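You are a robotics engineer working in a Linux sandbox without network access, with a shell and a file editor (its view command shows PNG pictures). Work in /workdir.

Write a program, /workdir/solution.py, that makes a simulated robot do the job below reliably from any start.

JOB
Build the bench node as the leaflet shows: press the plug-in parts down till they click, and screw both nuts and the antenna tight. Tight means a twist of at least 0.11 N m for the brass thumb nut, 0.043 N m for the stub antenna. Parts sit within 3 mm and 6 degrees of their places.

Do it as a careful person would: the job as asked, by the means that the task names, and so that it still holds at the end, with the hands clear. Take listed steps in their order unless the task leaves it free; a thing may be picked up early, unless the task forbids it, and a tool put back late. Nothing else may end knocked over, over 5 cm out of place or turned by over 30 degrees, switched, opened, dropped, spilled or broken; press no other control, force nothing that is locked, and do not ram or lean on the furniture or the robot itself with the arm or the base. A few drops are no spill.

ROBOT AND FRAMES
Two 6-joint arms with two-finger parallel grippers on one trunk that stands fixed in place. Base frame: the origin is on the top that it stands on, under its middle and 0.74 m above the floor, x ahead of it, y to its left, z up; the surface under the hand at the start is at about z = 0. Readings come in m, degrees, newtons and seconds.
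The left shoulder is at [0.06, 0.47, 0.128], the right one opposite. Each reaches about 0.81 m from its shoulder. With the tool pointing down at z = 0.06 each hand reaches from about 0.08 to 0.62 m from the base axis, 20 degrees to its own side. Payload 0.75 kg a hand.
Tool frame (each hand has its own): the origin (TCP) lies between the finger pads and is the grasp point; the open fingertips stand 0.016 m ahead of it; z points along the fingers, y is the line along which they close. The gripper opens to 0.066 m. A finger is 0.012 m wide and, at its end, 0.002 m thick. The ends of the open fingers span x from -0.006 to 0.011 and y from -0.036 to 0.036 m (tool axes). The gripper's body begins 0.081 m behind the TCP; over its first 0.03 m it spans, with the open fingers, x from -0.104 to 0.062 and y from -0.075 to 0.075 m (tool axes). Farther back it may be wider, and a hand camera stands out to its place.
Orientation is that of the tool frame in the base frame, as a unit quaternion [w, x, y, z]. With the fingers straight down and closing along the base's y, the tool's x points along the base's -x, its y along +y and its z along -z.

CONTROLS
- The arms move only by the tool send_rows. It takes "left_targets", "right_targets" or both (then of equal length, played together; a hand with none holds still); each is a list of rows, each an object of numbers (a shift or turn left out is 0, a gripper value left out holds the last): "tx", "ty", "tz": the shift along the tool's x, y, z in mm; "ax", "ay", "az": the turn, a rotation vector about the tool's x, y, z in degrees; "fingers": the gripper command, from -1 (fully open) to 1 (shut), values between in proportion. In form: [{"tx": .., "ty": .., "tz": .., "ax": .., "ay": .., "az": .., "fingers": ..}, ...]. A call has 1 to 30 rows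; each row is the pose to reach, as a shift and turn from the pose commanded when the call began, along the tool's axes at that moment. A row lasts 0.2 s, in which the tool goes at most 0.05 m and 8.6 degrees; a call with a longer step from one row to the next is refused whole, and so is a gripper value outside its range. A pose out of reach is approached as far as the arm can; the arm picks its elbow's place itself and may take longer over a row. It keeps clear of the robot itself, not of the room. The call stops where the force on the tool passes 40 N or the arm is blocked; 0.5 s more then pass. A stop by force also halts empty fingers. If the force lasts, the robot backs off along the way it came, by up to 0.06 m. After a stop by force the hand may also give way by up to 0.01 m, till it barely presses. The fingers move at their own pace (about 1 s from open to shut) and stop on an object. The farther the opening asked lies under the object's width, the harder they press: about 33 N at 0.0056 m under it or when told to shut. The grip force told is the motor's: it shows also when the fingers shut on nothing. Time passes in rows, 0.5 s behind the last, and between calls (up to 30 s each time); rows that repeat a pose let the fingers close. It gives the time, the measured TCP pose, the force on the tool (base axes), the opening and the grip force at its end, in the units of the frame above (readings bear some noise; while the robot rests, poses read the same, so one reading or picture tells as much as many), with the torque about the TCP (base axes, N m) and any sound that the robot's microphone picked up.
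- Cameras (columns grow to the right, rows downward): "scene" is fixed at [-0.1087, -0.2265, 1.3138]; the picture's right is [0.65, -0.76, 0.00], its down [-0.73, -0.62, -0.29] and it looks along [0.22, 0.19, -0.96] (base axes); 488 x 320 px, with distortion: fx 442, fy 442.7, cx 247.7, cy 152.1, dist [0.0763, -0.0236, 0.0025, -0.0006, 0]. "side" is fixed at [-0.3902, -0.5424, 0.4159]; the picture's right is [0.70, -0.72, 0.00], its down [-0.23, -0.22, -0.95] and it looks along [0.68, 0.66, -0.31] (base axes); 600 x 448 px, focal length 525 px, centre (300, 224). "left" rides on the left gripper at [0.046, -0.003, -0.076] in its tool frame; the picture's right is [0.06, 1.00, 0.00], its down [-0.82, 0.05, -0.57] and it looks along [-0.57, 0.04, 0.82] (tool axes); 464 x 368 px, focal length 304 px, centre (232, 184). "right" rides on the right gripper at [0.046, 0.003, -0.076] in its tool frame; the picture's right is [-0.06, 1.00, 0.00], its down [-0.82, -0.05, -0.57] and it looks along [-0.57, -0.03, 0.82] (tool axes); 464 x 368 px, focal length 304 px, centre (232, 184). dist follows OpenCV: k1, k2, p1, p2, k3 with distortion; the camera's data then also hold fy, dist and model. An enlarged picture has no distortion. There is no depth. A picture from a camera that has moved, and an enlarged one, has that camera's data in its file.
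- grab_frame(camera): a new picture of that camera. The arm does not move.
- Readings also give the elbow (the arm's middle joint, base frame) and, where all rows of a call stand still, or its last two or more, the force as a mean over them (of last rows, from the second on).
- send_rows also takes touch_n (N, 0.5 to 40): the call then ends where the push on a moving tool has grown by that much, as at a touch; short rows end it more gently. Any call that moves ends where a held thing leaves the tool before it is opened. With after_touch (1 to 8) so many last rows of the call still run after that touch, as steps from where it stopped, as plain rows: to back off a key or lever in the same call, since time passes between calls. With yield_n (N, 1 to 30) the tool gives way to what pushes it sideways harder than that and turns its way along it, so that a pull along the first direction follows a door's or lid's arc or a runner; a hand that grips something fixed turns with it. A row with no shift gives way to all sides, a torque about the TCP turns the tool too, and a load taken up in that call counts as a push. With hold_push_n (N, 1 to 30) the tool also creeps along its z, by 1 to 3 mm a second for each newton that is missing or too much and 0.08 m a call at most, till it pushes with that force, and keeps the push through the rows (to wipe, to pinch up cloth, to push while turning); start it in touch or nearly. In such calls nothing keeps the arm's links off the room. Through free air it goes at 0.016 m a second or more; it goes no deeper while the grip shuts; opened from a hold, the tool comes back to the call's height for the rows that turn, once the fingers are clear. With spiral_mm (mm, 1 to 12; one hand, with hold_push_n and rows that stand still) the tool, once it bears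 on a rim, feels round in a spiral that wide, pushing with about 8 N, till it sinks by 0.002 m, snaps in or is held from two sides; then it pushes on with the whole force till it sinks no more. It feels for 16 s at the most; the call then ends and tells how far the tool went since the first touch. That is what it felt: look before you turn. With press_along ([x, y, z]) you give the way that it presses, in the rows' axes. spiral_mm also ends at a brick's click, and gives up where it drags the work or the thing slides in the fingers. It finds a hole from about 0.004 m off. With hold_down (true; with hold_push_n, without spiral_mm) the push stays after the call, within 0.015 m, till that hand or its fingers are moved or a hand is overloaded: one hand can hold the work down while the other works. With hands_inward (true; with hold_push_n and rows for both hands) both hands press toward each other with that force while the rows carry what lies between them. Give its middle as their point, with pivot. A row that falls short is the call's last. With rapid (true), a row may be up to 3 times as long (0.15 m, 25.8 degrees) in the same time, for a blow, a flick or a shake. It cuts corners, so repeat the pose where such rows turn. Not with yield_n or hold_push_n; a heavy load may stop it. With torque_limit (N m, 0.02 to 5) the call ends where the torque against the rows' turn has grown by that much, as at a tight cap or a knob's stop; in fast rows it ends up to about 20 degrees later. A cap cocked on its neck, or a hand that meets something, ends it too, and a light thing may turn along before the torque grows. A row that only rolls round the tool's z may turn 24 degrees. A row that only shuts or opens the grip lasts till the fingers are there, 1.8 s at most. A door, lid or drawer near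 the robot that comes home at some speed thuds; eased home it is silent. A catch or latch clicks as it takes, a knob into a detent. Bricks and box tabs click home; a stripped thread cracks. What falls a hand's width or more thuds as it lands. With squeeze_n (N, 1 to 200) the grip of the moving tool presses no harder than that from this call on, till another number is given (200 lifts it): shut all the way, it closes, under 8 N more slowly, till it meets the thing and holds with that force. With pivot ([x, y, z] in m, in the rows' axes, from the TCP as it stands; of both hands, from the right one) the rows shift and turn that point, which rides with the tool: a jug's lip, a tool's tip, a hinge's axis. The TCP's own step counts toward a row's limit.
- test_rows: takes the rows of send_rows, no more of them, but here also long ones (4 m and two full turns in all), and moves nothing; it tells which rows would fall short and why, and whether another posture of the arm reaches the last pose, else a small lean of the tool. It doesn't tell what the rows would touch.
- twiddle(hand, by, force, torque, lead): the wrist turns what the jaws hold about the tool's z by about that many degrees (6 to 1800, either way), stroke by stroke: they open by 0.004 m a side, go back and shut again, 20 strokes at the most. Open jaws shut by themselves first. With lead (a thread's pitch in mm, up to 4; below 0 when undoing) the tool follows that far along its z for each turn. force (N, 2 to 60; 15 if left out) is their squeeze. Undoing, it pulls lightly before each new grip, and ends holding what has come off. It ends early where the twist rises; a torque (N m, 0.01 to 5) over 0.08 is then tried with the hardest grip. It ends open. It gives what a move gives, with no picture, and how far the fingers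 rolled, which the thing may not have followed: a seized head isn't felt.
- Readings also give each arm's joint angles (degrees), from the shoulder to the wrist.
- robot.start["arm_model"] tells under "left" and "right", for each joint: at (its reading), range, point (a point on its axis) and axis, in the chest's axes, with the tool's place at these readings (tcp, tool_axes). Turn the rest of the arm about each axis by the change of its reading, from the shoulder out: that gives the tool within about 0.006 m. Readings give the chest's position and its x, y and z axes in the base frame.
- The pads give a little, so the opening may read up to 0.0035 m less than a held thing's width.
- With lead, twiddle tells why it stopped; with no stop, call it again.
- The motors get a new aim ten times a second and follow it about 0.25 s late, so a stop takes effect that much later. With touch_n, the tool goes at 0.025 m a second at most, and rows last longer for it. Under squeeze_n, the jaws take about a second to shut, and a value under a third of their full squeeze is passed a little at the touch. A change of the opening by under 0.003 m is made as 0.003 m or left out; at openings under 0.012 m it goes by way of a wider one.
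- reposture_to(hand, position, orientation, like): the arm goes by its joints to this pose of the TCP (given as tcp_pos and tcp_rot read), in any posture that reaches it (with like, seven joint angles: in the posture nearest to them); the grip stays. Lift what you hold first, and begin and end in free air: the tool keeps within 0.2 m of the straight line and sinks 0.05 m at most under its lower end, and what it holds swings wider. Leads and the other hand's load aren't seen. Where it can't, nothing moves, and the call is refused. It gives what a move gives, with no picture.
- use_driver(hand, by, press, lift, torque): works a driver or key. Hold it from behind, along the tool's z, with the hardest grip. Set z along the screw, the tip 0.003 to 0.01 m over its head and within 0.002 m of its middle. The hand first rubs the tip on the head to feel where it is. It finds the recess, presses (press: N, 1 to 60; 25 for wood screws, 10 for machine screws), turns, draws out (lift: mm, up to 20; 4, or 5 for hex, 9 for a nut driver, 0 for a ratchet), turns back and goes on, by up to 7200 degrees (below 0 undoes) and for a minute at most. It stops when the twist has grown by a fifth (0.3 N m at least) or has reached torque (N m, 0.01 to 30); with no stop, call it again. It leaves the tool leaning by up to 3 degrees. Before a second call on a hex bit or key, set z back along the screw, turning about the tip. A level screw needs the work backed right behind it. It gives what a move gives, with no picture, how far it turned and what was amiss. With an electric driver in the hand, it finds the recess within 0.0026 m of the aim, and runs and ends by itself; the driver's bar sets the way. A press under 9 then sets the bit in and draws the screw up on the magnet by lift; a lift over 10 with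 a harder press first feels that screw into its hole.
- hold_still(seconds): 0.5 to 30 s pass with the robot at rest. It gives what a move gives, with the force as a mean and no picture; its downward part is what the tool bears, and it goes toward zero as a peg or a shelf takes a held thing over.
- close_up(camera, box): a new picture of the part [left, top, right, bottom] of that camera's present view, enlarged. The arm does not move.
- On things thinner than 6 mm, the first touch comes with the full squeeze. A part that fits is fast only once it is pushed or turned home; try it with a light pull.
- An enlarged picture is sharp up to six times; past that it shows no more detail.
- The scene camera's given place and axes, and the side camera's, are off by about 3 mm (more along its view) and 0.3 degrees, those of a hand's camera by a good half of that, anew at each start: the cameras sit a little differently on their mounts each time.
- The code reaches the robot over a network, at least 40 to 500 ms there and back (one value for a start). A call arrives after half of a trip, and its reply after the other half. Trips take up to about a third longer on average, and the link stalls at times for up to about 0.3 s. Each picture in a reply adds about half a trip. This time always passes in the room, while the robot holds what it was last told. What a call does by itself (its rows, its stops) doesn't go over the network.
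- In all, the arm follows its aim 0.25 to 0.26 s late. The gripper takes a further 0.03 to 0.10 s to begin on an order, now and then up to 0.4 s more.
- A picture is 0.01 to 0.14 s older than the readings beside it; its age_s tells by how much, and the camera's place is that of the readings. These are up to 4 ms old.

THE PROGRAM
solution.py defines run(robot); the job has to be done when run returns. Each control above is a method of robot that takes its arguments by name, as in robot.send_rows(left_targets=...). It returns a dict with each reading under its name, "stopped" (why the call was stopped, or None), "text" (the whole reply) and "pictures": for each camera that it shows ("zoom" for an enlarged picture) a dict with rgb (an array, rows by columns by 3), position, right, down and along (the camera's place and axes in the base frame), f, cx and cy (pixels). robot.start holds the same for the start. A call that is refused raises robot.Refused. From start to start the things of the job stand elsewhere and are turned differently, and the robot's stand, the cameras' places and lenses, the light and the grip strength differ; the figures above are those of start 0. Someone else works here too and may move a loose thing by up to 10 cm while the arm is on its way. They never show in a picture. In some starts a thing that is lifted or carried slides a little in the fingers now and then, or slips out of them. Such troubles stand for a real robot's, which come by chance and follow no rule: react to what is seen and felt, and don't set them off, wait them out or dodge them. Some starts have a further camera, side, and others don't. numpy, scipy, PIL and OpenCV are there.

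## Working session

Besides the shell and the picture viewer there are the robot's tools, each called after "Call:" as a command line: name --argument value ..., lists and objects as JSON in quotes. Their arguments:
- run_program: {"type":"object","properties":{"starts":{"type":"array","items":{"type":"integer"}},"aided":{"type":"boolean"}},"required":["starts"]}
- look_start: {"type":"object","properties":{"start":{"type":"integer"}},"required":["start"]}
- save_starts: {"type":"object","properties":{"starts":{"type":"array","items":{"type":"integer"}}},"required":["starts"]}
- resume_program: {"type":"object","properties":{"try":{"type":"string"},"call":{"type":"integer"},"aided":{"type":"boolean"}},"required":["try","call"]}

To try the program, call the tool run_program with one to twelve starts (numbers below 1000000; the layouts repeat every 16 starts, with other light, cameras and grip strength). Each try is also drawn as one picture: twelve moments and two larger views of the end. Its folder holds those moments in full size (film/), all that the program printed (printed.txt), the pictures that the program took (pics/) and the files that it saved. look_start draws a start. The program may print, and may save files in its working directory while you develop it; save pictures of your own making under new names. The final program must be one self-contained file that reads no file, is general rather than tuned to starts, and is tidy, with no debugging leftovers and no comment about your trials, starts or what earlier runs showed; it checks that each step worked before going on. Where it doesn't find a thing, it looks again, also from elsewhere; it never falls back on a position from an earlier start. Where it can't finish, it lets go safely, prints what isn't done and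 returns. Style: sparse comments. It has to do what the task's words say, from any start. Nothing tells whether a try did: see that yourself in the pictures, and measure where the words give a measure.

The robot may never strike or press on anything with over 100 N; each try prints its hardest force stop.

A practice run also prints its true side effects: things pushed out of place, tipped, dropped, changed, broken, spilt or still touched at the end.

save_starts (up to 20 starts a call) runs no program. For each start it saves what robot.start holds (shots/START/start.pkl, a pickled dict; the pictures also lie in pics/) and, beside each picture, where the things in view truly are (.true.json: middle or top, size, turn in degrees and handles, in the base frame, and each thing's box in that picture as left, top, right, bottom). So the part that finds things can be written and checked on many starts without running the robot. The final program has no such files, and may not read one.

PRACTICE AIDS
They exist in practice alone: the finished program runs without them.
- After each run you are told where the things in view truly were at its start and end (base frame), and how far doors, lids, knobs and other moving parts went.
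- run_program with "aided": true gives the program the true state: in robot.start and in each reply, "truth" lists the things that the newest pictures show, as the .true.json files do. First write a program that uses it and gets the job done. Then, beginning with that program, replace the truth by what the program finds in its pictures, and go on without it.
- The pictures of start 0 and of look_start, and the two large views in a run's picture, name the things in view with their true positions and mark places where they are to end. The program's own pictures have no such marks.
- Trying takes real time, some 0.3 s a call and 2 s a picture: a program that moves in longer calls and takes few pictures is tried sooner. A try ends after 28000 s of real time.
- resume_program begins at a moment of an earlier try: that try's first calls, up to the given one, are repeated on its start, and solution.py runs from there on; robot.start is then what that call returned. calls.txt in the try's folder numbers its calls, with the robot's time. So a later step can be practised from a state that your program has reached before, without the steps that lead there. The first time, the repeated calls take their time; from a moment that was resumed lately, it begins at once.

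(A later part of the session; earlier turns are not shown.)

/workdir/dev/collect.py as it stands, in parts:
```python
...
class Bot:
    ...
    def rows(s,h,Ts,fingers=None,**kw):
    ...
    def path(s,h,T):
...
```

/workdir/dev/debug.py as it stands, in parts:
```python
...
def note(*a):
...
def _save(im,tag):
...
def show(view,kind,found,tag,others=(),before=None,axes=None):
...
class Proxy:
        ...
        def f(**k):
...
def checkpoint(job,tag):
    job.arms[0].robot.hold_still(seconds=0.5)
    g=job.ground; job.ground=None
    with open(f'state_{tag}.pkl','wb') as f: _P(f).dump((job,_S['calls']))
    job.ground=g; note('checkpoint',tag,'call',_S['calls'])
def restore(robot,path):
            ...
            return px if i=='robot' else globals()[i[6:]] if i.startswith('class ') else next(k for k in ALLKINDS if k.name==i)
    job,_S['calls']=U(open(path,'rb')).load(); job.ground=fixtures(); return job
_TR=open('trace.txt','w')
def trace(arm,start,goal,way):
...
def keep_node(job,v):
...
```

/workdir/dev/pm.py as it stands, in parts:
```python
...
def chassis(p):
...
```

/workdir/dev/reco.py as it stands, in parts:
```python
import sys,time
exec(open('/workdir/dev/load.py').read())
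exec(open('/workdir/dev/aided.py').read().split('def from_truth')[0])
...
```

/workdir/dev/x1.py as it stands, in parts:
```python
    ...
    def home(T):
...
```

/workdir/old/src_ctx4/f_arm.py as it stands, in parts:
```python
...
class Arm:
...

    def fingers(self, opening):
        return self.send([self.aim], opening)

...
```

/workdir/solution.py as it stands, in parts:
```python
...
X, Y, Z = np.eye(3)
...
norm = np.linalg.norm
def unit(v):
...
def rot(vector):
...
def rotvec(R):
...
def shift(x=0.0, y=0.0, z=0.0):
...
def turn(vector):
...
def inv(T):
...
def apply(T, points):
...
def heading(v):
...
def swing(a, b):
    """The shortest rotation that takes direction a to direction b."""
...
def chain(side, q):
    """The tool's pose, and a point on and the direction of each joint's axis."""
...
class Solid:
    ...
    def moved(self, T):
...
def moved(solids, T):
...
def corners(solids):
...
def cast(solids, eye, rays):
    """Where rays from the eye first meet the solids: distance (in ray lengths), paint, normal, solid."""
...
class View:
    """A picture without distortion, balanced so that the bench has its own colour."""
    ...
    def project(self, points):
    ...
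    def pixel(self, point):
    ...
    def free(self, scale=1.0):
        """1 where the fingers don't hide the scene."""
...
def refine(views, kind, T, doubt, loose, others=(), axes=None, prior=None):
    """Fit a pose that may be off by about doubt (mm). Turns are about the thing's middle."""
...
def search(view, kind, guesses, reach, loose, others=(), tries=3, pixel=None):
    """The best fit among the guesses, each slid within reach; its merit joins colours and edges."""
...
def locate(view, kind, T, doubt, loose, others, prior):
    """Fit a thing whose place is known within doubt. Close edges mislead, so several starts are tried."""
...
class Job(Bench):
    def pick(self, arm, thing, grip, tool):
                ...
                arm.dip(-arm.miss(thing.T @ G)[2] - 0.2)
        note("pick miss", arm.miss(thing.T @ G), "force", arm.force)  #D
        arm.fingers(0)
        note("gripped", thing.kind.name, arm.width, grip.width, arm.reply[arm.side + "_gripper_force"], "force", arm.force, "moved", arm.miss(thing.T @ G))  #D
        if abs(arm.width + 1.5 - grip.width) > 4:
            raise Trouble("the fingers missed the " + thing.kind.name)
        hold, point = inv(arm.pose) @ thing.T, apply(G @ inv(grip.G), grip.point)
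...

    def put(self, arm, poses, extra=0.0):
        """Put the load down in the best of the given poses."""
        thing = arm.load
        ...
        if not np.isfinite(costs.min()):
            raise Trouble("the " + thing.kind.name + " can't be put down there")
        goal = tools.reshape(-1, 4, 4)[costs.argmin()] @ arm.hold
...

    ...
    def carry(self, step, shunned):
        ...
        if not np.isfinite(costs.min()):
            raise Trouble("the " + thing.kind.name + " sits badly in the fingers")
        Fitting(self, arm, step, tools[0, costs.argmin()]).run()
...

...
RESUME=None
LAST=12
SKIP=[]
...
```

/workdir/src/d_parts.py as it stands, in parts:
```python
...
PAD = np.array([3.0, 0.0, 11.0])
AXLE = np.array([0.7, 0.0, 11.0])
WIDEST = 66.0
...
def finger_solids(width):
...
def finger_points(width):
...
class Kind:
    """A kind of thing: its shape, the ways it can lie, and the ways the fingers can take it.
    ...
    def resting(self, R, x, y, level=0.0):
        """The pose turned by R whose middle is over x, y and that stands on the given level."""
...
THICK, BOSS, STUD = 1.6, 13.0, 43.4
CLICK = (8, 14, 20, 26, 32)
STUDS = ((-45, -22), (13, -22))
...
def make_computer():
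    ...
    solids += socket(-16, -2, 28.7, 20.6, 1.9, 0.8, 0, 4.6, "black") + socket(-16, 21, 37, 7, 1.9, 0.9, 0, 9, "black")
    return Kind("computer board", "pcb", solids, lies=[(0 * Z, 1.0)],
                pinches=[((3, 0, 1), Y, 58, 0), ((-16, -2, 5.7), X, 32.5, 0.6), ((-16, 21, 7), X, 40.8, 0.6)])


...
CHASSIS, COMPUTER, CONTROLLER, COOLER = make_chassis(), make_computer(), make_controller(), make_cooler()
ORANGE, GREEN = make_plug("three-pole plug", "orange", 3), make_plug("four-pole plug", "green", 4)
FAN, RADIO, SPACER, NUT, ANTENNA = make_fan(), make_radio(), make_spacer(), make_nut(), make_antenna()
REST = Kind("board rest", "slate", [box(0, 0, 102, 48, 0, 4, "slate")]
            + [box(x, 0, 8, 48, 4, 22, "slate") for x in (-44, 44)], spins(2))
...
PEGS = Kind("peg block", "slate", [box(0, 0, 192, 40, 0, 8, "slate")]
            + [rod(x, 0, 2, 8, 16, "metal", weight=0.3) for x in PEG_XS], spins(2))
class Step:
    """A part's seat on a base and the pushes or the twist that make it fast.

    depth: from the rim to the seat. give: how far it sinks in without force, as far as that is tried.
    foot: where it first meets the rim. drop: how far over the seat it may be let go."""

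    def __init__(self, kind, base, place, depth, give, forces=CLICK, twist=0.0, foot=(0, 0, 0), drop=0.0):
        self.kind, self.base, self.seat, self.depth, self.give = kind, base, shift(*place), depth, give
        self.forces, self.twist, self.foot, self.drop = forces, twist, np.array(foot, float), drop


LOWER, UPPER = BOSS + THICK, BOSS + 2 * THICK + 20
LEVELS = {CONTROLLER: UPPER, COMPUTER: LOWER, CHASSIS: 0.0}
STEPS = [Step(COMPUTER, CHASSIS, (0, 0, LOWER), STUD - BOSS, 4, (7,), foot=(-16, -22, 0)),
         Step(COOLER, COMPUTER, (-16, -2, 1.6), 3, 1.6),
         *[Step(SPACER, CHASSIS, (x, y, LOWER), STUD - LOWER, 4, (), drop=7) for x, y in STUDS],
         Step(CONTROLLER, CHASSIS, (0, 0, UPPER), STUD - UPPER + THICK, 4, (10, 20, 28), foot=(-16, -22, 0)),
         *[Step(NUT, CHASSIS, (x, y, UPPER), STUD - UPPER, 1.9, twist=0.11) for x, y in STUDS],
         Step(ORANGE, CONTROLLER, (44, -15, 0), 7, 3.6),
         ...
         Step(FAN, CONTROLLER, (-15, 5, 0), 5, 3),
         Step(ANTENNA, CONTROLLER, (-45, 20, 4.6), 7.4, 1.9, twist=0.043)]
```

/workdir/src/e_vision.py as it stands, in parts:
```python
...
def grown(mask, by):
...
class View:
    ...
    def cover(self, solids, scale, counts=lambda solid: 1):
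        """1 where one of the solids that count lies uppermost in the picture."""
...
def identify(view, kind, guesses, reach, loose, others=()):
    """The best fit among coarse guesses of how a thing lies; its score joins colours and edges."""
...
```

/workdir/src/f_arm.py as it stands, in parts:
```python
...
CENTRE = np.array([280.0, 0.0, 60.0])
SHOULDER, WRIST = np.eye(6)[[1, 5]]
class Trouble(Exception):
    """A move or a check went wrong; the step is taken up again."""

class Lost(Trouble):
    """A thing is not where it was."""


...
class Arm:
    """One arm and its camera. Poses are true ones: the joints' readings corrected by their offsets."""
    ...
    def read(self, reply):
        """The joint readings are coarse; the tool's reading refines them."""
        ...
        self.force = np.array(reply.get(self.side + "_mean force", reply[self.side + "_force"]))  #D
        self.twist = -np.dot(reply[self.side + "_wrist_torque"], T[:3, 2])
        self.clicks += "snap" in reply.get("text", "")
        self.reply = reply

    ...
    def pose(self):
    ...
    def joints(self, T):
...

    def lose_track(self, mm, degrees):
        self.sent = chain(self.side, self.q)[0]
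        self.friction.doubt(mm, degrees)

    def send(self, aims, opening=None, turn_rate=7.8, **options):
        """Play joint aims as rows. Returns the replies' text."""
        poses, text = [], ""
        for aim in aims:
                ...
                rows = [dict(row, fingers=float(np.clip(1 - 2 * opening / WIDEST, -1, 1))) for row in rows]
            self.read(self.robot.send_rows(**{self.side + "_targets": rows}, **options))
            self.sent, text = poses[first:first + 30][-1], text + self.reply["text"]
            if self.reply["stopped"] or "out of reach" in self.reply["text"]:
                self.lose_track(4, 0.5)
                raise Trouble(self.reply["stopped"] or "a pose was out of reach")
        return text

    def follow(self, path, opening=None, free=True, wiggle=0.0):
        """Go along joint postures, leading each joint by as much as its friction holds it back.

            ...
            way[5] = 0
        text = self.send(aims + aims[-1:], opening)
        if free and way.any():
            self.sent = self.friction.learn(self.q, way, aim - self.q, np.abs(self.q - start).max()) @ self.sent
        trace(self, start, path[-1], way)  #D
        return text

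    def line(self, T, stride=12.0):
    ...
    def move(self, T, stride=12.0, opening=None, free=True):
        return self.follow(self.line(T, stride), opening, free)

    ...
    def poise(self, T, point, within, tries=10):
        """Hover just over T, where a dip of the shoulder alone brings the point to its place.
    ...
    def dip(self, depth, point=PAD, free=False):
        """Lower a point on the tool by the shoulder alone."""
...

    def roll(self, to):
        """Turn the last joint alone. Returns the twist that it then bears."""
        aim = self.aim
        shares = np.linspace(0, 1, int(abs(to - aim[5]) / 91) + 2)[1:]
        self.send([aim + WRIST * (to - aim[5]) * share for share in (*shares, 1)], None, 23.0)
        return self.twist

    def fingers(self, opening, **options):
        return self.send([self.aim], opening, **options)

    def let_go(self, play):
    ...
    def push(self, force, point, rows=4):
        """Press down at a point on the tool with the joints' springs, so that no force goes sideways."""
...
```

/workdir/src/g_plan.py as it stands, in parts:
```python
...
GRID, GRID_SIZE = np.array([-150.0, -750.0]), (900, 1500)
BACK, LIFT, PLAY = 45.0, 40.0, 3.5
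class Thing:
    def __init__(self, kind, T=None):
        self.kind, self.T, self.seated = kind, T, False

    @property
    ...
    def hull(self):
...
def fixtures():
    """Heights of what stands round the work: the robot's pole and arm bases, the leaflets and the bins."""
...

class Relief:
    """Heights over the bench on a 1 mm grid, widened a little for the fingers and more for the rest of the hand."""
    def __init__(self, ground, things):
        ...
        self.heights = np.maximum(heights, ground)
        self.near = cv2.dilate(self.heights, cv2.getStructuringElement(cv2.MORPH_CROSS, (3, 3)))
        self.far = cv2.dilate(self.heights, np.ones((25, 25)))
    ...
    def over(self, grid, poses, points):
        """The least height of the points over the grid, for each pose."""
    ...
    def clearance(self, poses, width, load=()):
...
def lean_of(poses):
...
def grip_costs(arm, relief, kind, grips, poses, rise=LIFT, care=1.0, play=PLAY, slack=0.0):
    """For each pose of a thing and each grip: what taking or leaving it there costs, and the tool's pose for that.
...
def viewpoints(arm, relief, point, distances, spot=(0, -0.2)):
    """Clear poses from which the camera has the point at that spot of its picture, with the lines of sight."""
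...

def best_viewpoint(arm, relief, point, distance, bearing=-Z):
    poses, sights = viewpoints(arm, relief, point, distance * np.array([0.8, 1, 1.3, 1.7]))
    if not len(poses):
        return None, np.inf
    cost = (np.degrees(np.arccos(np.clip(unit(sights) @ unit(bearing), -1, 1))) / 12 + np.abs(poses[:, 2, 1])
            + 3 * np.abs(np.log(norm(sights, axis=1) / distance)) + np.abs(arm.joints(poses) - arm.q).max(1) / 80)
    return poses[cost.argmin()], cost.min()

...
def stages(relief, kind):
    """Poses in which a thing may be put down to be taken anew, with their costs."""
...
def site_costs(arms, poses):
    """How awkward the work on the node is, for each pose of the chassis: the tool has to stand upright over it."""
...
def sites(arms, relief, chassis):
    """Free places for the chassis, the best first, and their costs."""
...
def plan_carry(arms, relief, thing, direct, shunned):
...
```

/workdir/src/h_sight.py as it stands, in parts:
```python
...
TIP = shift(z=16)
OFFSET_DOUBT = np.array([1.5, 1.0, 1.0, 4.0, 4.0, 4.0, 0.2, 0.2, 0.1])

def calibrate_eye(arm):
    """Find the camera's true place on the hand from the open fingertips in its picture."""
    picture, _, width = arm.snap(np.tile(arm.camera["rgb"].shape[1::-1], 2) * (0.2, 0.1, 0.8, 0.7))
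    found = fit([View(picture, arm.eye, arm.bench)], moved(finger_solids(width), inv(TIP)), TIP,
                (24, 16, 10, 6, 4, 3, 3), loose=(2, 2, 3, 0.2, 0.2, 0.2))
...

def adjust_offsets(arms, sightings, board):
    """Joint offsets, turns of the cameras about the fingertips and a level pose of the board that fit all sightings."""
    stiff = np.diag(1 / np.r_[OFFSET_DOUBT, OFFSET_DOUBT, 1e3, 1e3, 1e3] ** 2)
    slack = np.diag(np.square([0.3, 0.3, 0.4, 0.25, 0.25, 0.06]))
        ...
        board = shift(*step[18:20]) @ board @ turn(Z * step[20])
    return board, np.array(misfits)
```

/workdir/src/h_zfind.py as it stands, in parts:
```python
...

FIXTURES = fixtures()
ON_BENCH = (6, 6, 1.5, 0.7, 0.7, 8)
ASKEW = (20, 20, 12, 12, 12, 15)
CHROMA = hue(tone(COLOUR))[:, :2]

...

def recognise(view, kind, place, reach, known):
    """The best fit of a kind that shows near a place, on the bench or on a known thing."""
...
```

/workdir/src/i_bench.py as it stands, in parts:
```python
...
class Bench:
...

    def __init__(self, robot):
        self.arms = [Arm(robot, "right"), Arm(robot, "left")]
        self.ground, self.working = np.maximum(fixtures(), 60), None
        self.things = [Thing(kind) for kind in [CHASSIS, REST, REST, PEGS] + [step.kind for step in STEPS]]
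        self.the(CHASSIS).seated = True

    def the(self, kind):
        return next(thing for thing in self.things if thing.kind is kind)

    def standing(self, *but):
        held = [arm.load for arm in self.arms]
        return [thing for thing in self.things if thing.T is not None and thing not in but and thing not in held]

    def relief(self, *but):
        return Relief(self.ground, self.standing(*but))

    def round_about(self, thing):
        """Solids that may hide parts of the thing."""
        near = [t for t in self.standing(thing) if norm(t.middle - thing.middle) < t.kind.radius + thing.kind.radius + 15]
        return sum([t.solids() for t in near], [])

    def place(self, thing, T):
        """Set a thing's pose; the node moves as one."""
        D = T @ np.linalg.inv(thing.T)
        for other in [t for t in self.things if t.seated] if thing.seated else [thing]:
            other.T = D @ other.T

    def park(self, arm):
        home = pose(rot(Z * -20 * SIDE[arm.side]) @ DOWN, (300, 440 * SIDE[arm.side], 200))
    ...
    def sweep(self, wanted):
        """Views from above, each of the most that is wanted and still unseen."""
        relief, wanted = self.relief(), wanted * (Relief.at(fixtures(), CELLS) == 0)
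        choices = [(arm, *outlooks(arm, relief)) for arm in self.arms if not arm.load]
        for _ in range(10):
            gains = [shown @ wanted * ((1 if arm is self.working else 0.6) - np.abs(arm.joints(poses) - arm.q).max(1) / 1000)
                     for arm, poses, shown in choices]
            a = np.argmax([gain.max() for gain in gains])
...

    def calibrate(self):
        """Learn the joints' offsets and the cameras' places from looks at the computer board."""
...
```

```bash
cd /workdir && python3 - <<'E'
import re
def edit(p,*pairs):
    s=open(p).read()
    for a,b in pairs:
        assert a in s,(p,a)
        s=s.replace(a,b)
    open(p,'w').write(s)
def between(p,a,b,new):
    s=open(p).read(); i=s.index(a); j=s.index(b,i) if b else len(s); open(p,'w').write(s[:i]+new+s[j:])

# parts
edit('src/d_parts.py',
 ("lies=[(0 * Z, 1.0)],\n                pinches=[((3, 0, 1), Y, 58, 0), ((-16, -2, 5.7), X, 32.5, 0.6), ((-16, 21, 7), X, 40.8, 0.6)])",
  "lies=[(0 * Z, 1.0), (Y * 90, 3.0), (Y * 176, None)],\n                pinches=[((3, 0, -2.5), Y, 58, 0), ((-16, -2, 5.7), X, 32.5, 0.8), ((-16, 21, 6), X, 40.8, 0.6)])"),
 ('''    foot: where it first meets the rim. drop: how far over the seat it may be let go."""

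    def __init__(self, kind, base, place, depth, give, forces=CLICK, twist=0.0, foot=(0, 0, 0), drop=0.0):
        self.kind, self.base, self.seat, self.depth, self.give = kind, base, shift(*place), depth, give
        self.forces, self.twist, self.foot, self.drop = forces, twist, np.array(foot, float), drop
''','''    foot: where it first meets the rim. top: where fingertips may press on it.
    drop: how far over the seat it may be let go. home: how far over the seat it may be seen in the end."""

    def __init__(self, kind, base, place, depth, give, forces=CLICK, twist=0.0, foot=(0, 0, 0), top=None, drop=0.0, home=1.3):
        self.kind, self.base, self.seat, self.depth, self.give = kind, base, shift(*place), depth, give
        self.forces, self.twist, self.foot, self.drop, self.home = forces, twist, np.array(foot, float), drop, home
        self.top = top or (0, 0, kind.hull[:, 2].max())
'''),
 ("(7,), foot=(-16, -22, 0))","(7,), foot=(-16, -22, 0), top=(-16, -2, 1.6), drop=2.5, home=1.6)"),
 ("4, (), drop=7)","4, (), drop=7, home=9)"),
 ("(10, 20, 28), foot=(-16, -22, 0))","(10, 20, 28), foot=(-16, -22, 0), top=(-16, 23, 0))"),
 ("1.9, twist=0.11)","1.9, (), 0.11, home=2)"),("1.9, twist=0.043)","1.9, (), 0.043, home=2.5)"),
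 ("7, 3.6)","7, 1.8)"),("5, 3),","5, 2.2),"),
 ("CLICK = (8, 14, 20, 26, 32)","CLICK = (8, 14, 20, 26, 31)"))
edit('src/d_parts.py',("STEPS = [Step(COMPUTER, CHASSIS, (0, 0, LOWER), STUD - BOSS, 4, (7,), foot=(-16, -22, 0), top=(-16, -2, 1.6), drop=2.5, home=1.6),",
 "BETWEEN = (-16, -22, 0)\nSTEPS = [Step(COMPUTER, CHASSIS, (0, 0, LOWER), STUD - BOSS, 4, (7,), 0, BETWEEN, (-16, -2, 1.6), drop=2.5, home=1.6),"),
 ("(10, 20, 28), foot=(-16, -22, 0), top=(-16, 23, 0))","(10, 20, 28), 0, BETWEEN, (-16, 23, 0))"),
 ("LEVELS = {CONTROLLER: UPPER, COMPUTER: LOWER, CHASSIS: 0.0}","BOARDS, REST_TOP = (COMPUTER, CONTROLLER), 22.0"))

# arm
edit('src/f_arm.py',
 ('''        self.twist = -np.dot(reply[self.side + "_wrist_torque"], T[:3, 2])
''',''),
 ('''            self.read(self.robot.send_rows(**{self.side + "_targets": rows}, **options))
            self.sent, text = poses[first:first + 30][-1], text + self.reply["text"]
            if self.reply["stopped"] or "out of reach" in self.reply["text"]:
                self.lose_track(4, 0.5)
                raise Trouble(self.reply["stopped"] or "a pose was out of reach")
        return text
''','''            self.read(self.robot.send_rows(**{self.side + "_targets": rows}, **options))
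            self.sent, stop = poses[first:first + 30][-1], self.reply["stopped"]
            if stop or "out of reach" in self.reply["text"]:
                self.sent = chain(self.side, self.q)[0]
                self.friction.doubt(4, 0.5)
                raise (Resisted if "torque grew" in (stop or "") else Trouble)(stop or "a pose was out of reach")
'''),
 ('''    def lose_track(self, mm, degrees):
        self.sent = chain(self.side, self.q)[0]
        self.friction.doubt(mm, degrees)

''',''),
 ('''"""Play joint aims as rows. Returns the replies' text."""
        poses, text = [], ""''','''"""Play joint aims as rows."""
        poses = []'''),
 ("        text = self.send(aims + aims[-1:], opening)","        self.send(aims + aims[-1:], opening)"),
 ("        trace(self, start, path[-1], way)  #D\n        return text\n","        trace(self, start, path[-1], way)  #D\n"),
 ("return self.follow(","self.follow("),("return self.send(","self.send("),
 ('''class Lost(Trouble):
    """A thing is not where it was."""
''','''class Resisted(Trouble):
    """A turn met the twist at which it was to end."""
'''),
 ("    def fingers(self, opening, **options):\n        self.send([self.aim], opening, **options)","    def fingers(self, opening):\n        self.send([self.aim], opening)"),
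 ('''    def roll(self, to):
        """Turn the last joint alone. Returns the twist that it then bears."""
        aim = self.aim
        shares = np.linspace(0, 1, int(abs(to - aim[5]) / 91) + 2)[1:]
        self.send([aim + WRIST * (to - aim[5]) * share for share in (*shares, 1)], None, 23.0)
        return self.twist
''','''    def roll(self, by, rows, **options):
        """Turn the last joint alone; tells whether a twist ended the turn."""
        try:
            self.send([self.aim + WRIST * by * (i + 1) / rows for i in range(rows)], None, 23.9, **options)
        except Resisted:
            return True
        return False
'''))

# plan
edit('src/g_plan.py',
 ('''    def __init__(self, kind, T=None):
        self.kind, self.T, self.seated = kind, T, False
''','''    """sure: seen close up since it was last disturbed. seated: on the node. fast: home for good."""

    def __init__(self, kind, T=None):
        self.kind, self.T, self.origin = kind, T, T
        self.sure = self.missing = self.seated = self.fast = False
'''),
 ("        self.near = cv2.dilate(self.heights, cv2","        self.near = cv2.dilate(np.maximum(heights, FIXTURES), cv2"),
 ("class Relief:","FIXTURES = fixtures()\n\n\nclass Relief:"),
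 ("def best_viewpoint(arm, relief, point, distance, bearing=-Z):","def best_viewpoint(arm, relief, point, distance, bearing):"),
 ('''    if not len(poses):
        return None, np.inf''','''    if not len(poses):
        return np.inf, arm, None'''),
 ("    return poses[cost.argmin()], cost.min()","    return cost.min(), arm, poses[cost.argmin()]"))

between('src/h_sight.py',"    found = fit([View(","\n\ndef adjust",'''    view, fingers = View(picture, arm.eye, arm.bench), moved(finger_solids(width), inv(TIP))
    found = max((fit([view], fingers, shift(*start) @ TIP, (24, 16, 10, 6, 4, 3, 3), loose=(2, 2, 3, 0.2, 0.2, 0.2), prior=TIP)
                 for start in itertools.product((-2, 2), (-1.5, 1.5), (-3, 3))), key=lambda f: f.support)
    note("eye", arm.side, found.support, found.T[:3, 3] - TIP[:3, 3], rotvec(found.T))  #D
    if found.support > enough:
        arm.eye, arm.lean = TIP @ inv(found.T) @ arm.eye, np.zeros(3)
    return found.support > enough
''')
edit('src/h_sight.py',("def calibrate_eye(arm):","def calibrate_eye(arm, enough):"),
 ("    return board, np.array(misfits)","    note('   misfits', np.array(misfits), [np.square(np.r_[a.offsets, a.lean] / OFFSET_DOUBT).sum().round(1) for a in arms])  #D\n    return board, np.median(misfits)"))

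between('src/h_zfind.py',"def recognise(",None,'''def guesses(eye, kind, place, levels, tilts):
    """The ways in which a thing may lie with its middle on the line of sight to a place."""
    for level, tilt, R in itertools.product(levels, tilts, kind.attitudes):
        T = kind.resting(R @ rot(tilt), 0, 0, level)
        middle = apply(T, kind.middle)
        yield shift(*eye + (place - eye) * (middle[2] - eye[2]) / (place[2] - eye[2]) - middle) @ T


def recognise(view, kind, place, reach, known, askew=False):
    """The best fit of a kind that shows near a place, on the bench or on a known thing, and perhaps leaning."""
    eye, solids = view.T[:3, 3], solids_of(known)
    under = [s.corners[:, 2].max() for s in solids if np.ptp(s.corners[:, :2], axis=0).max() > 9
             and np.isfinite(cast([s], place + 200 * Z, -Z[None])[0][0])]
    levels = {0.0, REST_TOP} if kind is COMPUTER else {0.0} if kind.radius > 40 else {max(under, default=0.0)}
    found = identify(view, kind, list(guesses(eye, kind, place, levels, [0 * Z])), reach, ON_BENCH)
    if askew and found.support < 0.72:
        tilts = [0 * Z, X * 20, X * -20, Y * 20, Y * -20]
        other = identify(view, kind, list(guesses(eye, kind, place, {0.0, max(under, default=0.0)}, tilts)), reach, ASKEW)
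        found = other if other.score > found.score + 0.08 else found
    own, step = view.cover(moved(kind.solids, found.T), 0.5), int(2 / view.pixel(place)) + 1
    ring = grown(own, 2 * step) > grown(own, step)
    found.score -= strange(view, solids)[ring].mean() if ring.any() else 1
    return found


def sightings(views, kind, known, count=10, askew=False):
    """Where a kind may be, the likeliest first."""
    fits = [recognise(view, kind, place, 0.7 * kind.radius + 3, known, askew and n < 3)
            for n, (view, place) in enumerate(spots(views, kind, known, count))]
    fits += [recognise(view, kind, place, 6, known) for view, place in peg_spots(views, kind, known)]
    return sorted(fits, key=lambda f: -f.score)


def clutter(views, known):
    """Heights to keep clear of, where the views show neither bare bench nor a known thing."""
    x, y = np.meshgrid(*(np.arange(0, n, 3) + 1 + start for n, start in zip(GRID_SIZE, GRID)), indexing="ij")
    seen, bare = np.zeros((2, *x.shape))
    for view in views:
        at = view.project(np.stack([x, y, 0 * x], -1)).astype(np.float32) / 2
        shown, odd = (cv2.remap(m, at, None, cv2.INTER_NEAREST) for m in (view.free(0.5), strange(view, solids_of(known))))
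        seen, bare = seen + shown, bare + shown * (odd < 0.5)
    heights = np.where(seen == 0, 60, 40 * (bare < 0.4 * seen)).astype(np.float32)
    return cv2.resize(cv2.morphologyEx(heights, cv2.MORPH_OPEN, np.ones((3, 3))), GRID_SIZE[::-1], interpolation=cv2.INTER_NEAREST)


''')
edit('src/h_zfind.py',("FIXTURES = fixtures()\n",""))

p='src/i_bench.py'
edit(p,("ON_BENCH = (6, 6, 1.5, 0.7, 0.7, 8)\n",""))
between(p,"    def __init__(self, robot):","    def round_about",'''    def __init__(self, robot):
        self.arms = [Arm(robot, "right"), Arm(robot, "left")]
        self.ground, self.working, self.looks = np.maximum(FIXTURES, 60), None, 0
        self.things = [Thing(kind) for kind in (COMPUTER, REST, CONTROLLER, CHASSIS, PEGS, REST, RADIO, GREEN, ORANGE,
                                                NUT, NUT, FAN, COOLER, ANTENNA, SPACER, SPACER)]
        self.chassis = self.the(CHASSIS)
        self.chassis.seated = True

    def the(self, kind):
        return next(thing for thing in self.things if thing.kind is kind)

    def standing(self, *but):
        but = [*but, *(arm.load for arm in self.arms)]
        return [thing for thing in self.things if thing.T is not None and thing not in but
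                and not (self.chassis if thing.seated else thing).missing]

    def relief(self, *but):
        lost = any(thing.missing for thing in self.things)
        return Relief(np.maximum(self.ground, 60 * lost), self.standing(*but))

    def node(self, *but):
        """The chassis and what is on it, as one kind."""
        but = [*but, *(arm.load for arm in self.arms)]
        parts = [thing for thing in self.things if thing.seated and thing not in but]
        return Kind("node", "metal", moved(solids_of(parts), inv(self.chassis.T)))

''')
between(p,"    def round_about","    def park",'''    def round_about(self, thing):
        """Solids that may hide parts of the thing."""
        return solids_of(t for t in self.standing(thing) if norm(t.middle - thing.middle) < t.kind.radius + thing.kind.radius + 15)

    def place(self, thing, T):
        """Set a thing's pose; the node moves as one."""
        for other in self.things:
            if thing is self.chassis and other.seated and other is not thing:
                other.T = T @ np.linalg.inv(thing.T) @ other.T
        thing.T = T

''')
edit(p,("Relief.at(fixtures(), CELLS)","Relief.at(FIXTURES, CELLS)"),("for _ in range(10):\n            gains","for _ in range(12):\n            gains"),
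 ("            gains = [shown @ wanted * ((1 if arm is self.working else 0.6) - np.abs(arm.joints(poses) - arm.q).max(1) / 1000)\n",
  "            gains = [shown @ wanted * ((1 if arm is self.working else 0.6) - np.abs(arm.joints(poses) - arm.q).max(1) / 1000)\n"))
between(p,"    def calibrate(self):",None,'''    def spot_board(self, level):
        """Find the computer board roughly, before the arms are calibrated."""
        for view in self.sweep(0.3 + np.exp(-(norm(CELLS - CENTRE, axis=1) / 200) ** 2)):
            for found in sightings([view], COMPUTER, [], 2, True)[:1]:
                show(view, COMPUTER, found, "spot")  #D
                if found.score > 0.9:
                    return COMPUTER.resting(rot(Z * heading(found.T[:3, 0])), *apply(found.T, COMPUTER.middle)[:2], level)
        raise Trouble("the computer board is nowhere in sight")

    def calibrate(self, level):
        """Learn the joints' offsets and the cameras' places from looks at the computer board; tells whether they agree."""
        board, seen, centre, misfit = self.the(COMPUTER), [], shift(*COMPUTER.middle), np.inf
        board.T = self.spot_board(level)
        for arm in self.arms:
            visited, eyed = [], False
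            poses, sights = viewpoints(arm, self.relief(), board.middle, np.array([230, 330, 440]))
            q = arm.joints(poses)
            for n in range(10 if len(poses) else 0):
                novelty = np.min([norm((q - v) * (1.5, 2, 1.5, 1, 1.3, 0.5), axis=1) for v in visited], 0) if n else 0
                self.travel(arm, poses[(novelty - 0.15 * np.abs(q - arm.q).max(1) - 80 * unit(sights)[:, 2]).argmax()])
                visited.append(arm.q)
                eyed = eyed or calibrate_eye(arm, 0.84 - 0.06 * n)
                count = sum(s[0] is arm for s in seen)
                view = arm.look(board.hull(), 45 if count < 2 else 14)
                found = search(view, COMPUTER, [board.T @ turn(Z * a) for a in ((-8, 0, 8) if count < 2 else (0,))],
                               50 if count < 2 else 15, ASKEW)
                found = refine([view], COMPUTER, found.T, 1.5, ASKEW)
                show(view, COMPUTER, found, "cal")  #D
                if eyed and found.support > 0.55:
                    seen.append((arm, arm.q, inv(view.T) @ found.T @ centre, found.spread))
                    middle, misfit = adjust_offsets(self.arms, seen, board.T @ centre)
                    board.T = middle @ inv(centre)
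                    if count == 5:
                        break
                    poses, sights = viewpoints(arm, self.relief(), board.middle, np.array([230, 330, 440]))
                    q = arm.joints(poses)
        return len(seen) > 8 and misfit < 13

    def survey(self):
        """Find all things, and take whatever else lies on the bench for an obstacle."""
        board = self.the(COMPUTER)
        if board.T[2, 3] > REST_TOP:
            self.the(REST).T = REST.resting(board.T[:3, :3], *apply(board.T, -5 * X)[:2])
        views = list(self.sweep(np.ones(len(CELLS))))
        for thing in self.things:
            if thing.T is None:
                found = sightings(views, thing.kind, self.standing(), askew=thing.kind is CONTROLLER)[:1]
                thing.T = found[0].T if found and found[0].score > 0.7 else None
                note("found", thing.kind.name, *(found and (found[0].score, thing.T is None or thing.middle)))  #D
        self.ground = np.maximum(FIXTURES, clutter(views, self.standing()))
        show_ground(self)  #D

    def inspect(self, thing, kind, known, place, enough):
        """Look close up at a place, each time from another side; tells whether the thing is there."""
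        self.looks += 1
        relief, bearing = self.relief(), rot(Z * 137 * self.looks) @ rot(X * 20) @ -Z
        choices = [best_viewpoint(arm, relief, place, 170 + 1.5 * kind.radius, bearing) for arm in self.arms if not arm.load]
        _, arm, T = min(choices, key=lambda choice: choice[0] + 2 * (choice[1] is not self.working))
        if T is None:
            return False
        self.travel(arm, T)
        view = arm.look(place[None], 1.2 * kind.radius + 20)
        found = recognise(view, kind, place, 16, known, thing is not self.chassis)
        show(view, kind, found, "inspect", (), thing.T)  #D
        if found.score > enough and found.support > 0.58:
            self.place(thing, found.T)
            thing.sure, thing.missing = True, False
        return thing.sure

    def find(self, thing):
        """Look for a thing where it was, then round there, then all over the bench."""
        whole = thing is self.chassis and thing.T is not None
        kind = self.node() if whole else thing.kind
        known = [other for other in self.standing(thing) if not (whole and other.seated)]
        last = CENTRE if thing.T is None else apply(thing.T, kind.middle)
        if thing.T is not None and any(self.inspect(thing, kind, known, last, enough) for enough in (1.15, 1.05)):
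            return
        thing.missing = True
        for radius, enough in ((150, 1.1), (1000, 1.0), (1000, 0.8)):
            views = list(self.sweep(1.0 * (norm((CELLS - last)[:, :2], axis=1) < radius)))
            for found in sightings(views, kind, known, askew=thing is not self.chassis)[:3]:
                note("sighted", kind.name, found.score, apply(found.T, kind.middle))  #D
                if found.score > 0.5 and self.inspect(thing, kind, known, apply(found.T, kind.middle), enough):
                    return
        raise Trouble("the " + thing.kind.name + " is nowhere in sight")

    def check(self, arm, thing, doubt):
        """Correct a loose thing's pose from a new picture; tells whether that shows it there."""
        view, others = arm.look(thing.hull(), doubt + 3), self.round_about(thing)
        found = locate(view, thing.kind, thing.T, doubt, ON_BENCH, others, thing.T)
        if found.support < 0.7:
            other = locate(view, thing.kind, found.T, 3, (6, 6, 4, 4, 4, 8), others, thing.T)
            found = other if other.support > found.support + 0.06 else found
        if found.support > 0.6 and found.length > 15:
            self.place(thing, found.T)
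        return found.support > 0.6

    def check_node(self, arm, doubt, but=None):
        """The same for the node as a whole, which stands level on the bench. Returns the view, if it is borne out."""
        T, node = self.chassis.T, self.node(but)
        view = arm.look(np.r_[self.chassis.hull(), but.hull()] if but else self.chassis.hull(), doubt + 3)
        level = pose(rot(Z * heading(T[:3, 0])), (*T[:2, 3], 0))
        keep_node(self, view)  #D
        found = locate(view, node, T, doubt, (doubt, doubt, 0.8, 0.3, 0.3, doubt / 2), but.solids() if but else (), level)
        if found.support > 0.58 and found.length > 60:
            self.place(self.chassis, found.T)
        return found.support > 0.58 and found.length > 60

    def check_hold(self, arm):
        """Correct where the load sits in the fingers, which let it slide along the pads and turn between them."""
        kind, tool = arm.load.kind, arm.pose
        view = arm.look(apply(tool @ arm.hold, kind.hull), 6)
        view.blockers = view.blockers[:4]

        def tried(slide, doubt):
            return refine([view], kind, tool @ slide @ arm.hold, doubt, (doubt, 0.3, doubt * 0.6, 0.7, 2 * doubt, 0.7), axes=tool)

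        found = tried(np.eye(4), 1.2)
        if found.support < 0.72:
            other = max((tried(shift(*PAD + (x, 0, z)) @ turn(Y * a) @ shift(*-PAD), 2.2)
                         for a in (0, -9, 9) for z in (0, 4) for x in (0, -4, 4)), key=lambda f: f.support)
            found = other if other.support > found.support + 0.11 else found
        show(view, kind, found, "hold", (), tool @ arm.hold, tool)  #D
        if found.support > 0.5:
            arm.hold = inv(tool) @ found.T
        arm.load.T = tool @ arm.hold
        return found.support > 0.5


''')
edit(p,(" Returns the view, if it is borne out.",""))
E
cat > src/j_fitting.py <<'E'
# ---------------------------------------------------------------- fitting a part

TIPS, ROLL = np.array([3.5, 0.0, 16.0]), 170.0
SPOTS = np.stack(np.meshgrid(*[np.arange(-3, 3.1, 0.25)] * 2), -1)


class Fitting:
    """A part's way from over its seat to being fast in it."""

    def __init__(self, bench, arm, step, thing, tool):
        self.bench, self.arm, self.step, self.thing = bench, arm, step, thing
        self.turned, self.clicks = inv(self.seat) @ tool @ arm.hold, arm.clicks
        self.belief = (1 + norm(SPOTS, axis=2) ** 2) ** -2.5

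    @property
    def clicked(self):
        return self.arm.clicks > self.clicks

    @property
    def seat(self):
        return self.bench.the(self.step.base).T @ self.step.seat

    @property
    def foot(self):
        """Where the part first meets its seat, in the tool's frame."""
        return apply(self.arm.hold @ inv(self.turned), self.step.foot)

    @property
    def offset(self):
        return apply(inv(self.seat) @ self.arm.pose, self.foot) - self.step.foot

    def part(self, height, aside=(0, 0)):
        return self.seat @ shift(*aside, height) @ self.turned

    def tool(self, height, aside=(0, 0)):
        return self.part(height, aside) @ inv(self.arm.hold)

    def look(self, doubt):
        """A board hides the node, which was looked at before taking it."""
        self.bench.check_hold(self.arm)
        return self.step.kind in BOARDS or self.bench.check_node(self.arm, doubt)

    def approach(self):
        arm, bench, depth = self.arm, self.bench, self.step.depth
        if self.step.kind not in BOARDS:
            eye, load = pose(self.tool(0)[:3, :3]) @ arm.eye, apply(arm.hold, self.thing.kind.hull)
            ray = eye[:3, :3] @ unit(np.array([0, -0.36, 1]))
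            ways = np.array([pose(self.tool(0)[:3, :3], apply(self.seat, Z * depth) - ray * distance - eye[:3, 3])
                             for distance in (135, 150, 125, 170, 190)] + [self.tool(depth + 25)])
            good = (arm.room(ways) > 0) & (bench.relief().clearance(ways, arm.width, load) > 4)
            bench.travel(arm, ways[good.argmax() if good.any() else -1])
            if not self.look(8) and not bench.check_node(arm, 20):
                bench.chassis.sure = False
                raise Trouble("the node is not where it was")
        bench.travel(arm, self.tool(depth + 20))
        if self.step.kind in BOARDS:
            self.look(0)
        arm.move(self.tool(depth + 6), 6)
        self.look(2.5)

    def peck(self):
        """Touch down lightly where the opening is likeliest; tells whether the part sinks in."""
        arm, depth, enough = self.arm, self.step.depth, self.step.give / 2
        aside = SPOTS.reshape(-1, 2)[cv2.GaussianBlur(self.belief, (0, 0), 2.5).argmax()]
        arm.poise(self.tool(depth, aside), self.foot, 0.4)
        note("hover", aside, self.offset - Z * depth, rotvec(arm.pose @ inv(self.tool(0))), arm.force)  #D
        for _ in range(3):
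            arm.dip(min(self.offset[2] - depth + 3.3, 4.5), self.foot)
            note("dip", self.offset - Z * depth, arm.force)  #D
            if self.offset[2] < depth - enough - 0.7:
                break
        self.look(2.5)
        note("dipped", self.offset - Z * depth, arm.force)  #D
        self.belief *= np.where(norm(SPOTS - self.offset[:2], axis=2) < 0.9, 0.2, 1)
        return self.offset[2] < depth - enough and norm(self.offset[:2]) < (4 if self.step.kind in BOARDS else 2.5)

    def press(self, point, forces):
        """Press harder and harder till it clicks, or the hand slips aside."""
        start = apply(self.arm.pose, point)
        for force in forces:
            if not self.clicked and norm((apply(self.arm.pose, point) - start)[:2]) < 3:
                self.arm.push(force, point)
                note("push", force, self.offset, self.arm.force)  #D
        self.arm.push(0, point)

    def lower(self):
        """Bring a part that has entered down to its seat; tells whether it went in."""
        arm, step = self.arm, self.step
        start = self.offset[2]
        for height in np.linspace(start, max(step.drop, 2.5), int(start / 12) + 2)[1:] if start > 7 else ():
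            arm.move(self.tool(height), 3, free=False)
            note("down", height, self.offset, arm.force)  #D
            if self.offset[2] > height + 3:
                break
        if step.forces:
            arm.dip(min(self.offset[2], 3) + 1.5, self.foot)
            note("lowered", self.offset, arm.force)  #D
            self.press(apply(arm.hold, (-15, 0, 0)) if step.kind in BOARDS else self.foot, step.forces)
        return self.clicked or self.offset[2] < step.depth - 2.2

    def regrip(self, height):
        """Turn the open hand back and take the part anew, as low as the board allows."""
        arm, bench, thing = self.arm, self.bench, self.thing
        arm.roll(-ROLL - arm.aim[5], int((arm.aim[5] + ROLL) / 23) + 2)
        thing.T = self.part(height)
        bench.check_node(arm, 4, thing)
        point = apply(self.seat, thing.kind.grips[0].point + Z * max(height - 2.5, -1))
        goal = pose(swing(arm.pose[:3, 2], -self.seat[:3, 2]) @ arm.pose[:3, :3], point) @ shift(*-AXLE)
        miss = arm.miss(goal, AXLE)
        note("regrip", height, miss)  #D
        if norm(miss[:2]) > 1.2 or not -4 < miss[2] < 1.5:
            arm.poise(goal, AXLE, 0.6, 6)
        arm.settle(goal, AXLE)
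        arm.fingers(0)
        note("  miss", arm.miss(goal, AXLE), arm.width)  #D
        if abs(arm.width + 1.5 - thing.kind.grips[0].width) > 3:
            raise Trouble("the fingers missed the " + thing.kind.name)
        arm.load, arm.hold = thing, inv(arm.pose) @ self.part(height)

    def screw(self):
        """Quick strokes till the twist rises, then a slow one that has to meet more than the twist asked for."""
        arm, step, snug = self.arm, self.step, False
        for _ in range(18):
            pace = 2.5 if snug else np.interp(step.twist, (0.04, 0.1), (8, 12))
            arm.push(12 if snug else 7, self.foot)
            span = min(ROLL - arm.aim[5], 30 * pace)
            resisted = arm.roll(span, int(span / pace - 0.01) + 1, torque_limit=step.twist * (1.3 if snug else 0.55))
            height, drag = self.offset[2], self.seat[:3, :3] @ (self.offset * (1, 1, 0))
            note("stroke", "snug" if snug else "", "resisted", resisted, arm.q[5], self.offset, arm.width)  #D
            if snug and resisted and height < step.home:
                self.thing.fast = True
                return
            if snug and resisted:
                raise Trouble("the " + self.thing.kind.name + " is tight but seems high")
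            arm.push(0, self.foot)
            arm.let_go(3)
            self.bench.place(self.bench.chassis, shift(*drag) @ self.bench.chassis.T)
            snug = resisted
            self.regrip(max(height, 0))
        raise Trouble("the " + self.thing.kind.name + " doesn't get tight")

    def tamp(self):
        """Press on the part with the shut fingertips."""
        arm, top = self.arm, apply(self.thing.T @ inv(self.turned), self.step.top)
        tool = pose(swing(arm.pose[:3, 2], -Z) @ arm.pose[:3, :3], top) @ shift(*-TIPS)
        arm.move(shift(z=12) @ tool, opening=0)
        arm.poise(shift(z=2) @ tool, TIPS, 1.0, 5)
        arm.dip(2 - arm.miss(tool, TIPS)[2], TIPS)
        try:
            self.press(TIPS, (15, 23, 29, 34, 39) if self.step.forces is CLICK else self.step.forces)
        except Trouble as trouble:
            print(trouble)
        self.leave()

    def leave(self):
        if self.arm.load:
            self.arm.let_go(2)
        self.thing.T = self.part(0)
        self.arm.move(self.arm.pose @ shift(z=-BACK), 8)
        self.arm.fingers(WIDEST)

    def height(self):
        """How high over its seat the part is seen. If it isn't seen there, it counts as loose again."""
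        bench, thing = self.bench, self.thing
        slack = 0.5 if bench.check_node(self.arm, 5, thing) else 2.0
        view, others = self.arm.look(thing.hull(), 4 + self.step.depth / 2), bench.round_about(thing)
        found = max((refine([view], thing.kind, self.part(z), 1.5, (slack, slack, 2, 1.5, 1.5, 1.5), others)
                     for z in np.arange(0, self.step.depth + 1, 2.5)), key=lambda f: f.support)
        show(view, thing.kind, found, "height", others, self.part(0), self.seat)  #D
        place = apply(inv(self.seat) @ found.T @ inv(self.turned), self.step.foot) - self.step.foot
        if found.support < 0.6 or norm(place[:2]) > 3:
            thing.seated = thing.sure = False
            raise Trouble("the " + thing.kind.name + " is not on its seat")
        thing.T = self.part(max(place[2], 0))
        return place[2]

    def insert(self):
        """Bring the held part to its seat and home."""
        arm, thing = self.arm, self.thing
        self.approach()
        for _ in range(8):
            thing.seated = self.peck()
            thing.seated = thing.seated and bool(self.step.twist or self.lower())
            if thing.seated:
                break
            arm.dip(self.offset[2] - self.step.depth - 4.5, self.foot, free=True)
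        else:
            raise Trouble("the " + thing.kind.name + " found no way into its seat")
        if self.step.twist:
            self.screw()
        self.leave()
        self.finish()

    def finish(self):
        """From over a seated part: see whether it is home, and if not, make it so."""
        arm, step, thing = self.arm, self.step, self.thing
        if not (thing.fast or self.clicked):
            height = self.height()
            if step.twist:
                arm.hold = inv(arm.pose @ shift(z=BACK)) @ self.part(0)
                arm.move(self.tool(max(height, 0) + 4), 6, thing.kind.grips[0].width + 7)
                self.regrip(max(height, 0))
                self.screw()
                self.leave()
            elif step.forces is CLICK or height > step.home:
                if step.forces:
                    self.tamp()
                if not self.clicked and self.height() > step.home:
                    thing.seated = thing.sure = False
                    raise Trouble("the " + thing.kind.name + " doesn't go home")
        thing.T, thing.fast = self.part(0), True


E
python3 - <<'E'
exec(open('/dev/stdin').read()) if 0 else None
def between(p,a,b,new):
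    s=open(p).read(); i=s.index(a); j=s.index(b,i) if b else len(s); open(p,'w').write(s[:i]+new+s[j:])
between('/workdir/src/f_arm.py',"    def roll(","    def roll(",'''    def settle(self, T, point):
        """Dip or rise till a point on the tool is level with its place at T."""
        for _ in range(4):
            low = self.miss(T, point)[2]
            if not -0.7 < low < 1.3:
                self.dip(np.clip(-low - 0.2, -4, 4), point)

''')
E
cat > src/k_job.py <<'E'
# ---------------------------------------------------------------- the job

class Job(Bench):
    def confirm(self, thing, seen):
        if not seen:
            thing.sure = False
            raise Trouble("the " + thing.kind.name + " is not where it was")

    def pick(self, arm, thing, grip, tool):
        G = inv(thing.T) @ tool
        self.travel(arm, tool @ shift(z=-BACK))
        self.confirm(thing, self.check(arm, thing, 12))
        relief = self.relief(thing)
        opening = next((w for w in np.minimum(grip.width + np.array([20, 13]), grip.widest)
                        if relief.over(relief.near, thing.T @ G, finger_points(w + 2)) > 0.5), grip.width + 2 * PLAY)
        arm.move(thing.T @ G @ shift(z=-16), opening=opening)
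        self.check(arm, thing, 2)
        thing.origin, thing.sure = thing.T, False
        arm.move(shift(z=4) @ thing.T @ G, 6)
        arm.poise(thing.T @ G, PAD, 0.7, 7)
        arm.settle(thing.T @ G, PAD)
        note("pick miss", arm.miss(thing.T @ G), "force", arm.force)  #D
        if arm.miss(thing.T @ G)[2] < -3:
            raise Trouble("the fingers can't get down round the " + thing.kind.name)
        arm.fingers(0)
        note("gripped", thing.kind.name, arm.width, grip.width, arm.reply[arm.side + "_gripper_force"], "force", arm.force, "moved", arm.miss(thing.T @ G))  #D
        if abs(arm.width + 1.5 - grip.width) > 4:
            raise Trouble("the fingers missed the " + thing.kind.name)
        hold, point = inv(arm.pose) @ thing.T, apply(G @ inv(grip.G), grip.point)
        R = swing(hold[:3, :3] @ G[:3, 1], Y) @ hold[:3, :3]
        arm.load, arm.hold = thing, pose(R, apply(hold, point) * (1, 0, 1) - R @ point)
        arm.move(shift(z=LIFT) @ arm.pose, 8)
        self.check_hold(arm)

    def put(self, arm, poses, extra=0.0):
        """Put the load down in the best of the given poses."""
        thing = arm.load
        costs, tools = grip_costs(arm, self.relief(), thing.kind, [arm.grip], poses, slack=2.0)
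        costs = costs + np.reshape(extra, (-1, 1, 1))
        if not np.isfinite(costs.min()):
            raise Trouble("the " + thing.kind.name + " can't be put down there")
        goal = tools.reshape(-1, 4, 4)[costs.argmin()] @ arm.hold
        self.travel(arm, shift(z=LIFT) @ goal @ inv(arm.hold))
        self.check_hold(arm)
        tool = goal @ inv(arm.hold)
        arm.move(shift(z=6) @ tool, free=False)
        for _ in range(6):
            height = -arm.miss(tool)[2]
            arm.dip(min(max(height, 0) + 1.5, 5))
            note("put", arm.miss(tool), arm.force)  #D
            if height + arm.miss(tool)[2] < 0.5 * min(max(height, 0) + 1.5, 5):
                break
        arm.let_go(PLAY)
        thing.T = shift(*-arm.miss(tool)[:2]) @ goal
        arm.move(arm.pose @ shift(z=-BACK), 8)
        arm.fingers(WIDEST)
        thing.sure = self.check(arm, thing, 8)

    def recover(self):
        """Bring the hands clear and put back what they hold."""
        for arm in self.arms:
            thing = arm.load
            if thing:
                arm.fingers(0)
                if arm.width < 1:
                    arm.load, thing.T = None, thing.kind.resting(np.eye(3), *apply(arm.pose, PAD)[:2])
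                    thing.missing = not thing.seated
                elif thing.seated and thing is not self.chassis:
                    arm.let_go(2)
            if self.relief().clearance(arm.pose, arm.width) < 25:
                ways = [shift(z=LIFT) @ arm.pose, arm.pose @ shift(z=-BACK)][::1 if arm.load else -1]
                if not arm.load:
                    arm.fingers(min(arm.width + 6, WIDEST))
                arm.move(max(ways, key=lambda T: min(arm.room(T), 0)), 8)
            if arm.load:
                self.check_hold(arm)
                poses, extra = stages(self.relief(), thing.kind)
                self.put(arm, [thing.origin, *poses], [0, *extra + 2])

    def shift_chassis(self, shunned):
        """Move the chassis to where the arms can work on it."""
        relief = self.relief(self.chassis)
        poses, extra = sites(self.arms, relief, self.chassis)
        leave = np.array([(grip_costs(arm, relief, CHASSIS, CHASSIS.grips, poses)[0][..., 0] + 3 * extra[:, None]).min(0)
                          for arm in self.arms])
        arm, grip, tool, stage = plan_carry(self.arms, relief, self.chassis, leave - leave.min(), shunned)
        shunned.append((arm, tool))
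        self.pick(arm, self.chassis, grip, tool)
        self.put(arm, *(([stage], 0) if stage is not None else (poses, 3 * extra)))
        shunned.pop()

    def seat_costs(self, arm, step, relief, grips, slack=0.0):
        goal = self.the(step.base).T @ step.seat
        costs, tools = grip_costs(arm, relief, step.kind, grips, [shift(z=step.drop) @ goal], step.depth + 25, 4.0, 2.0, slack)
        tools = shift(z=-step.drop) @ tools
        if step.twist:
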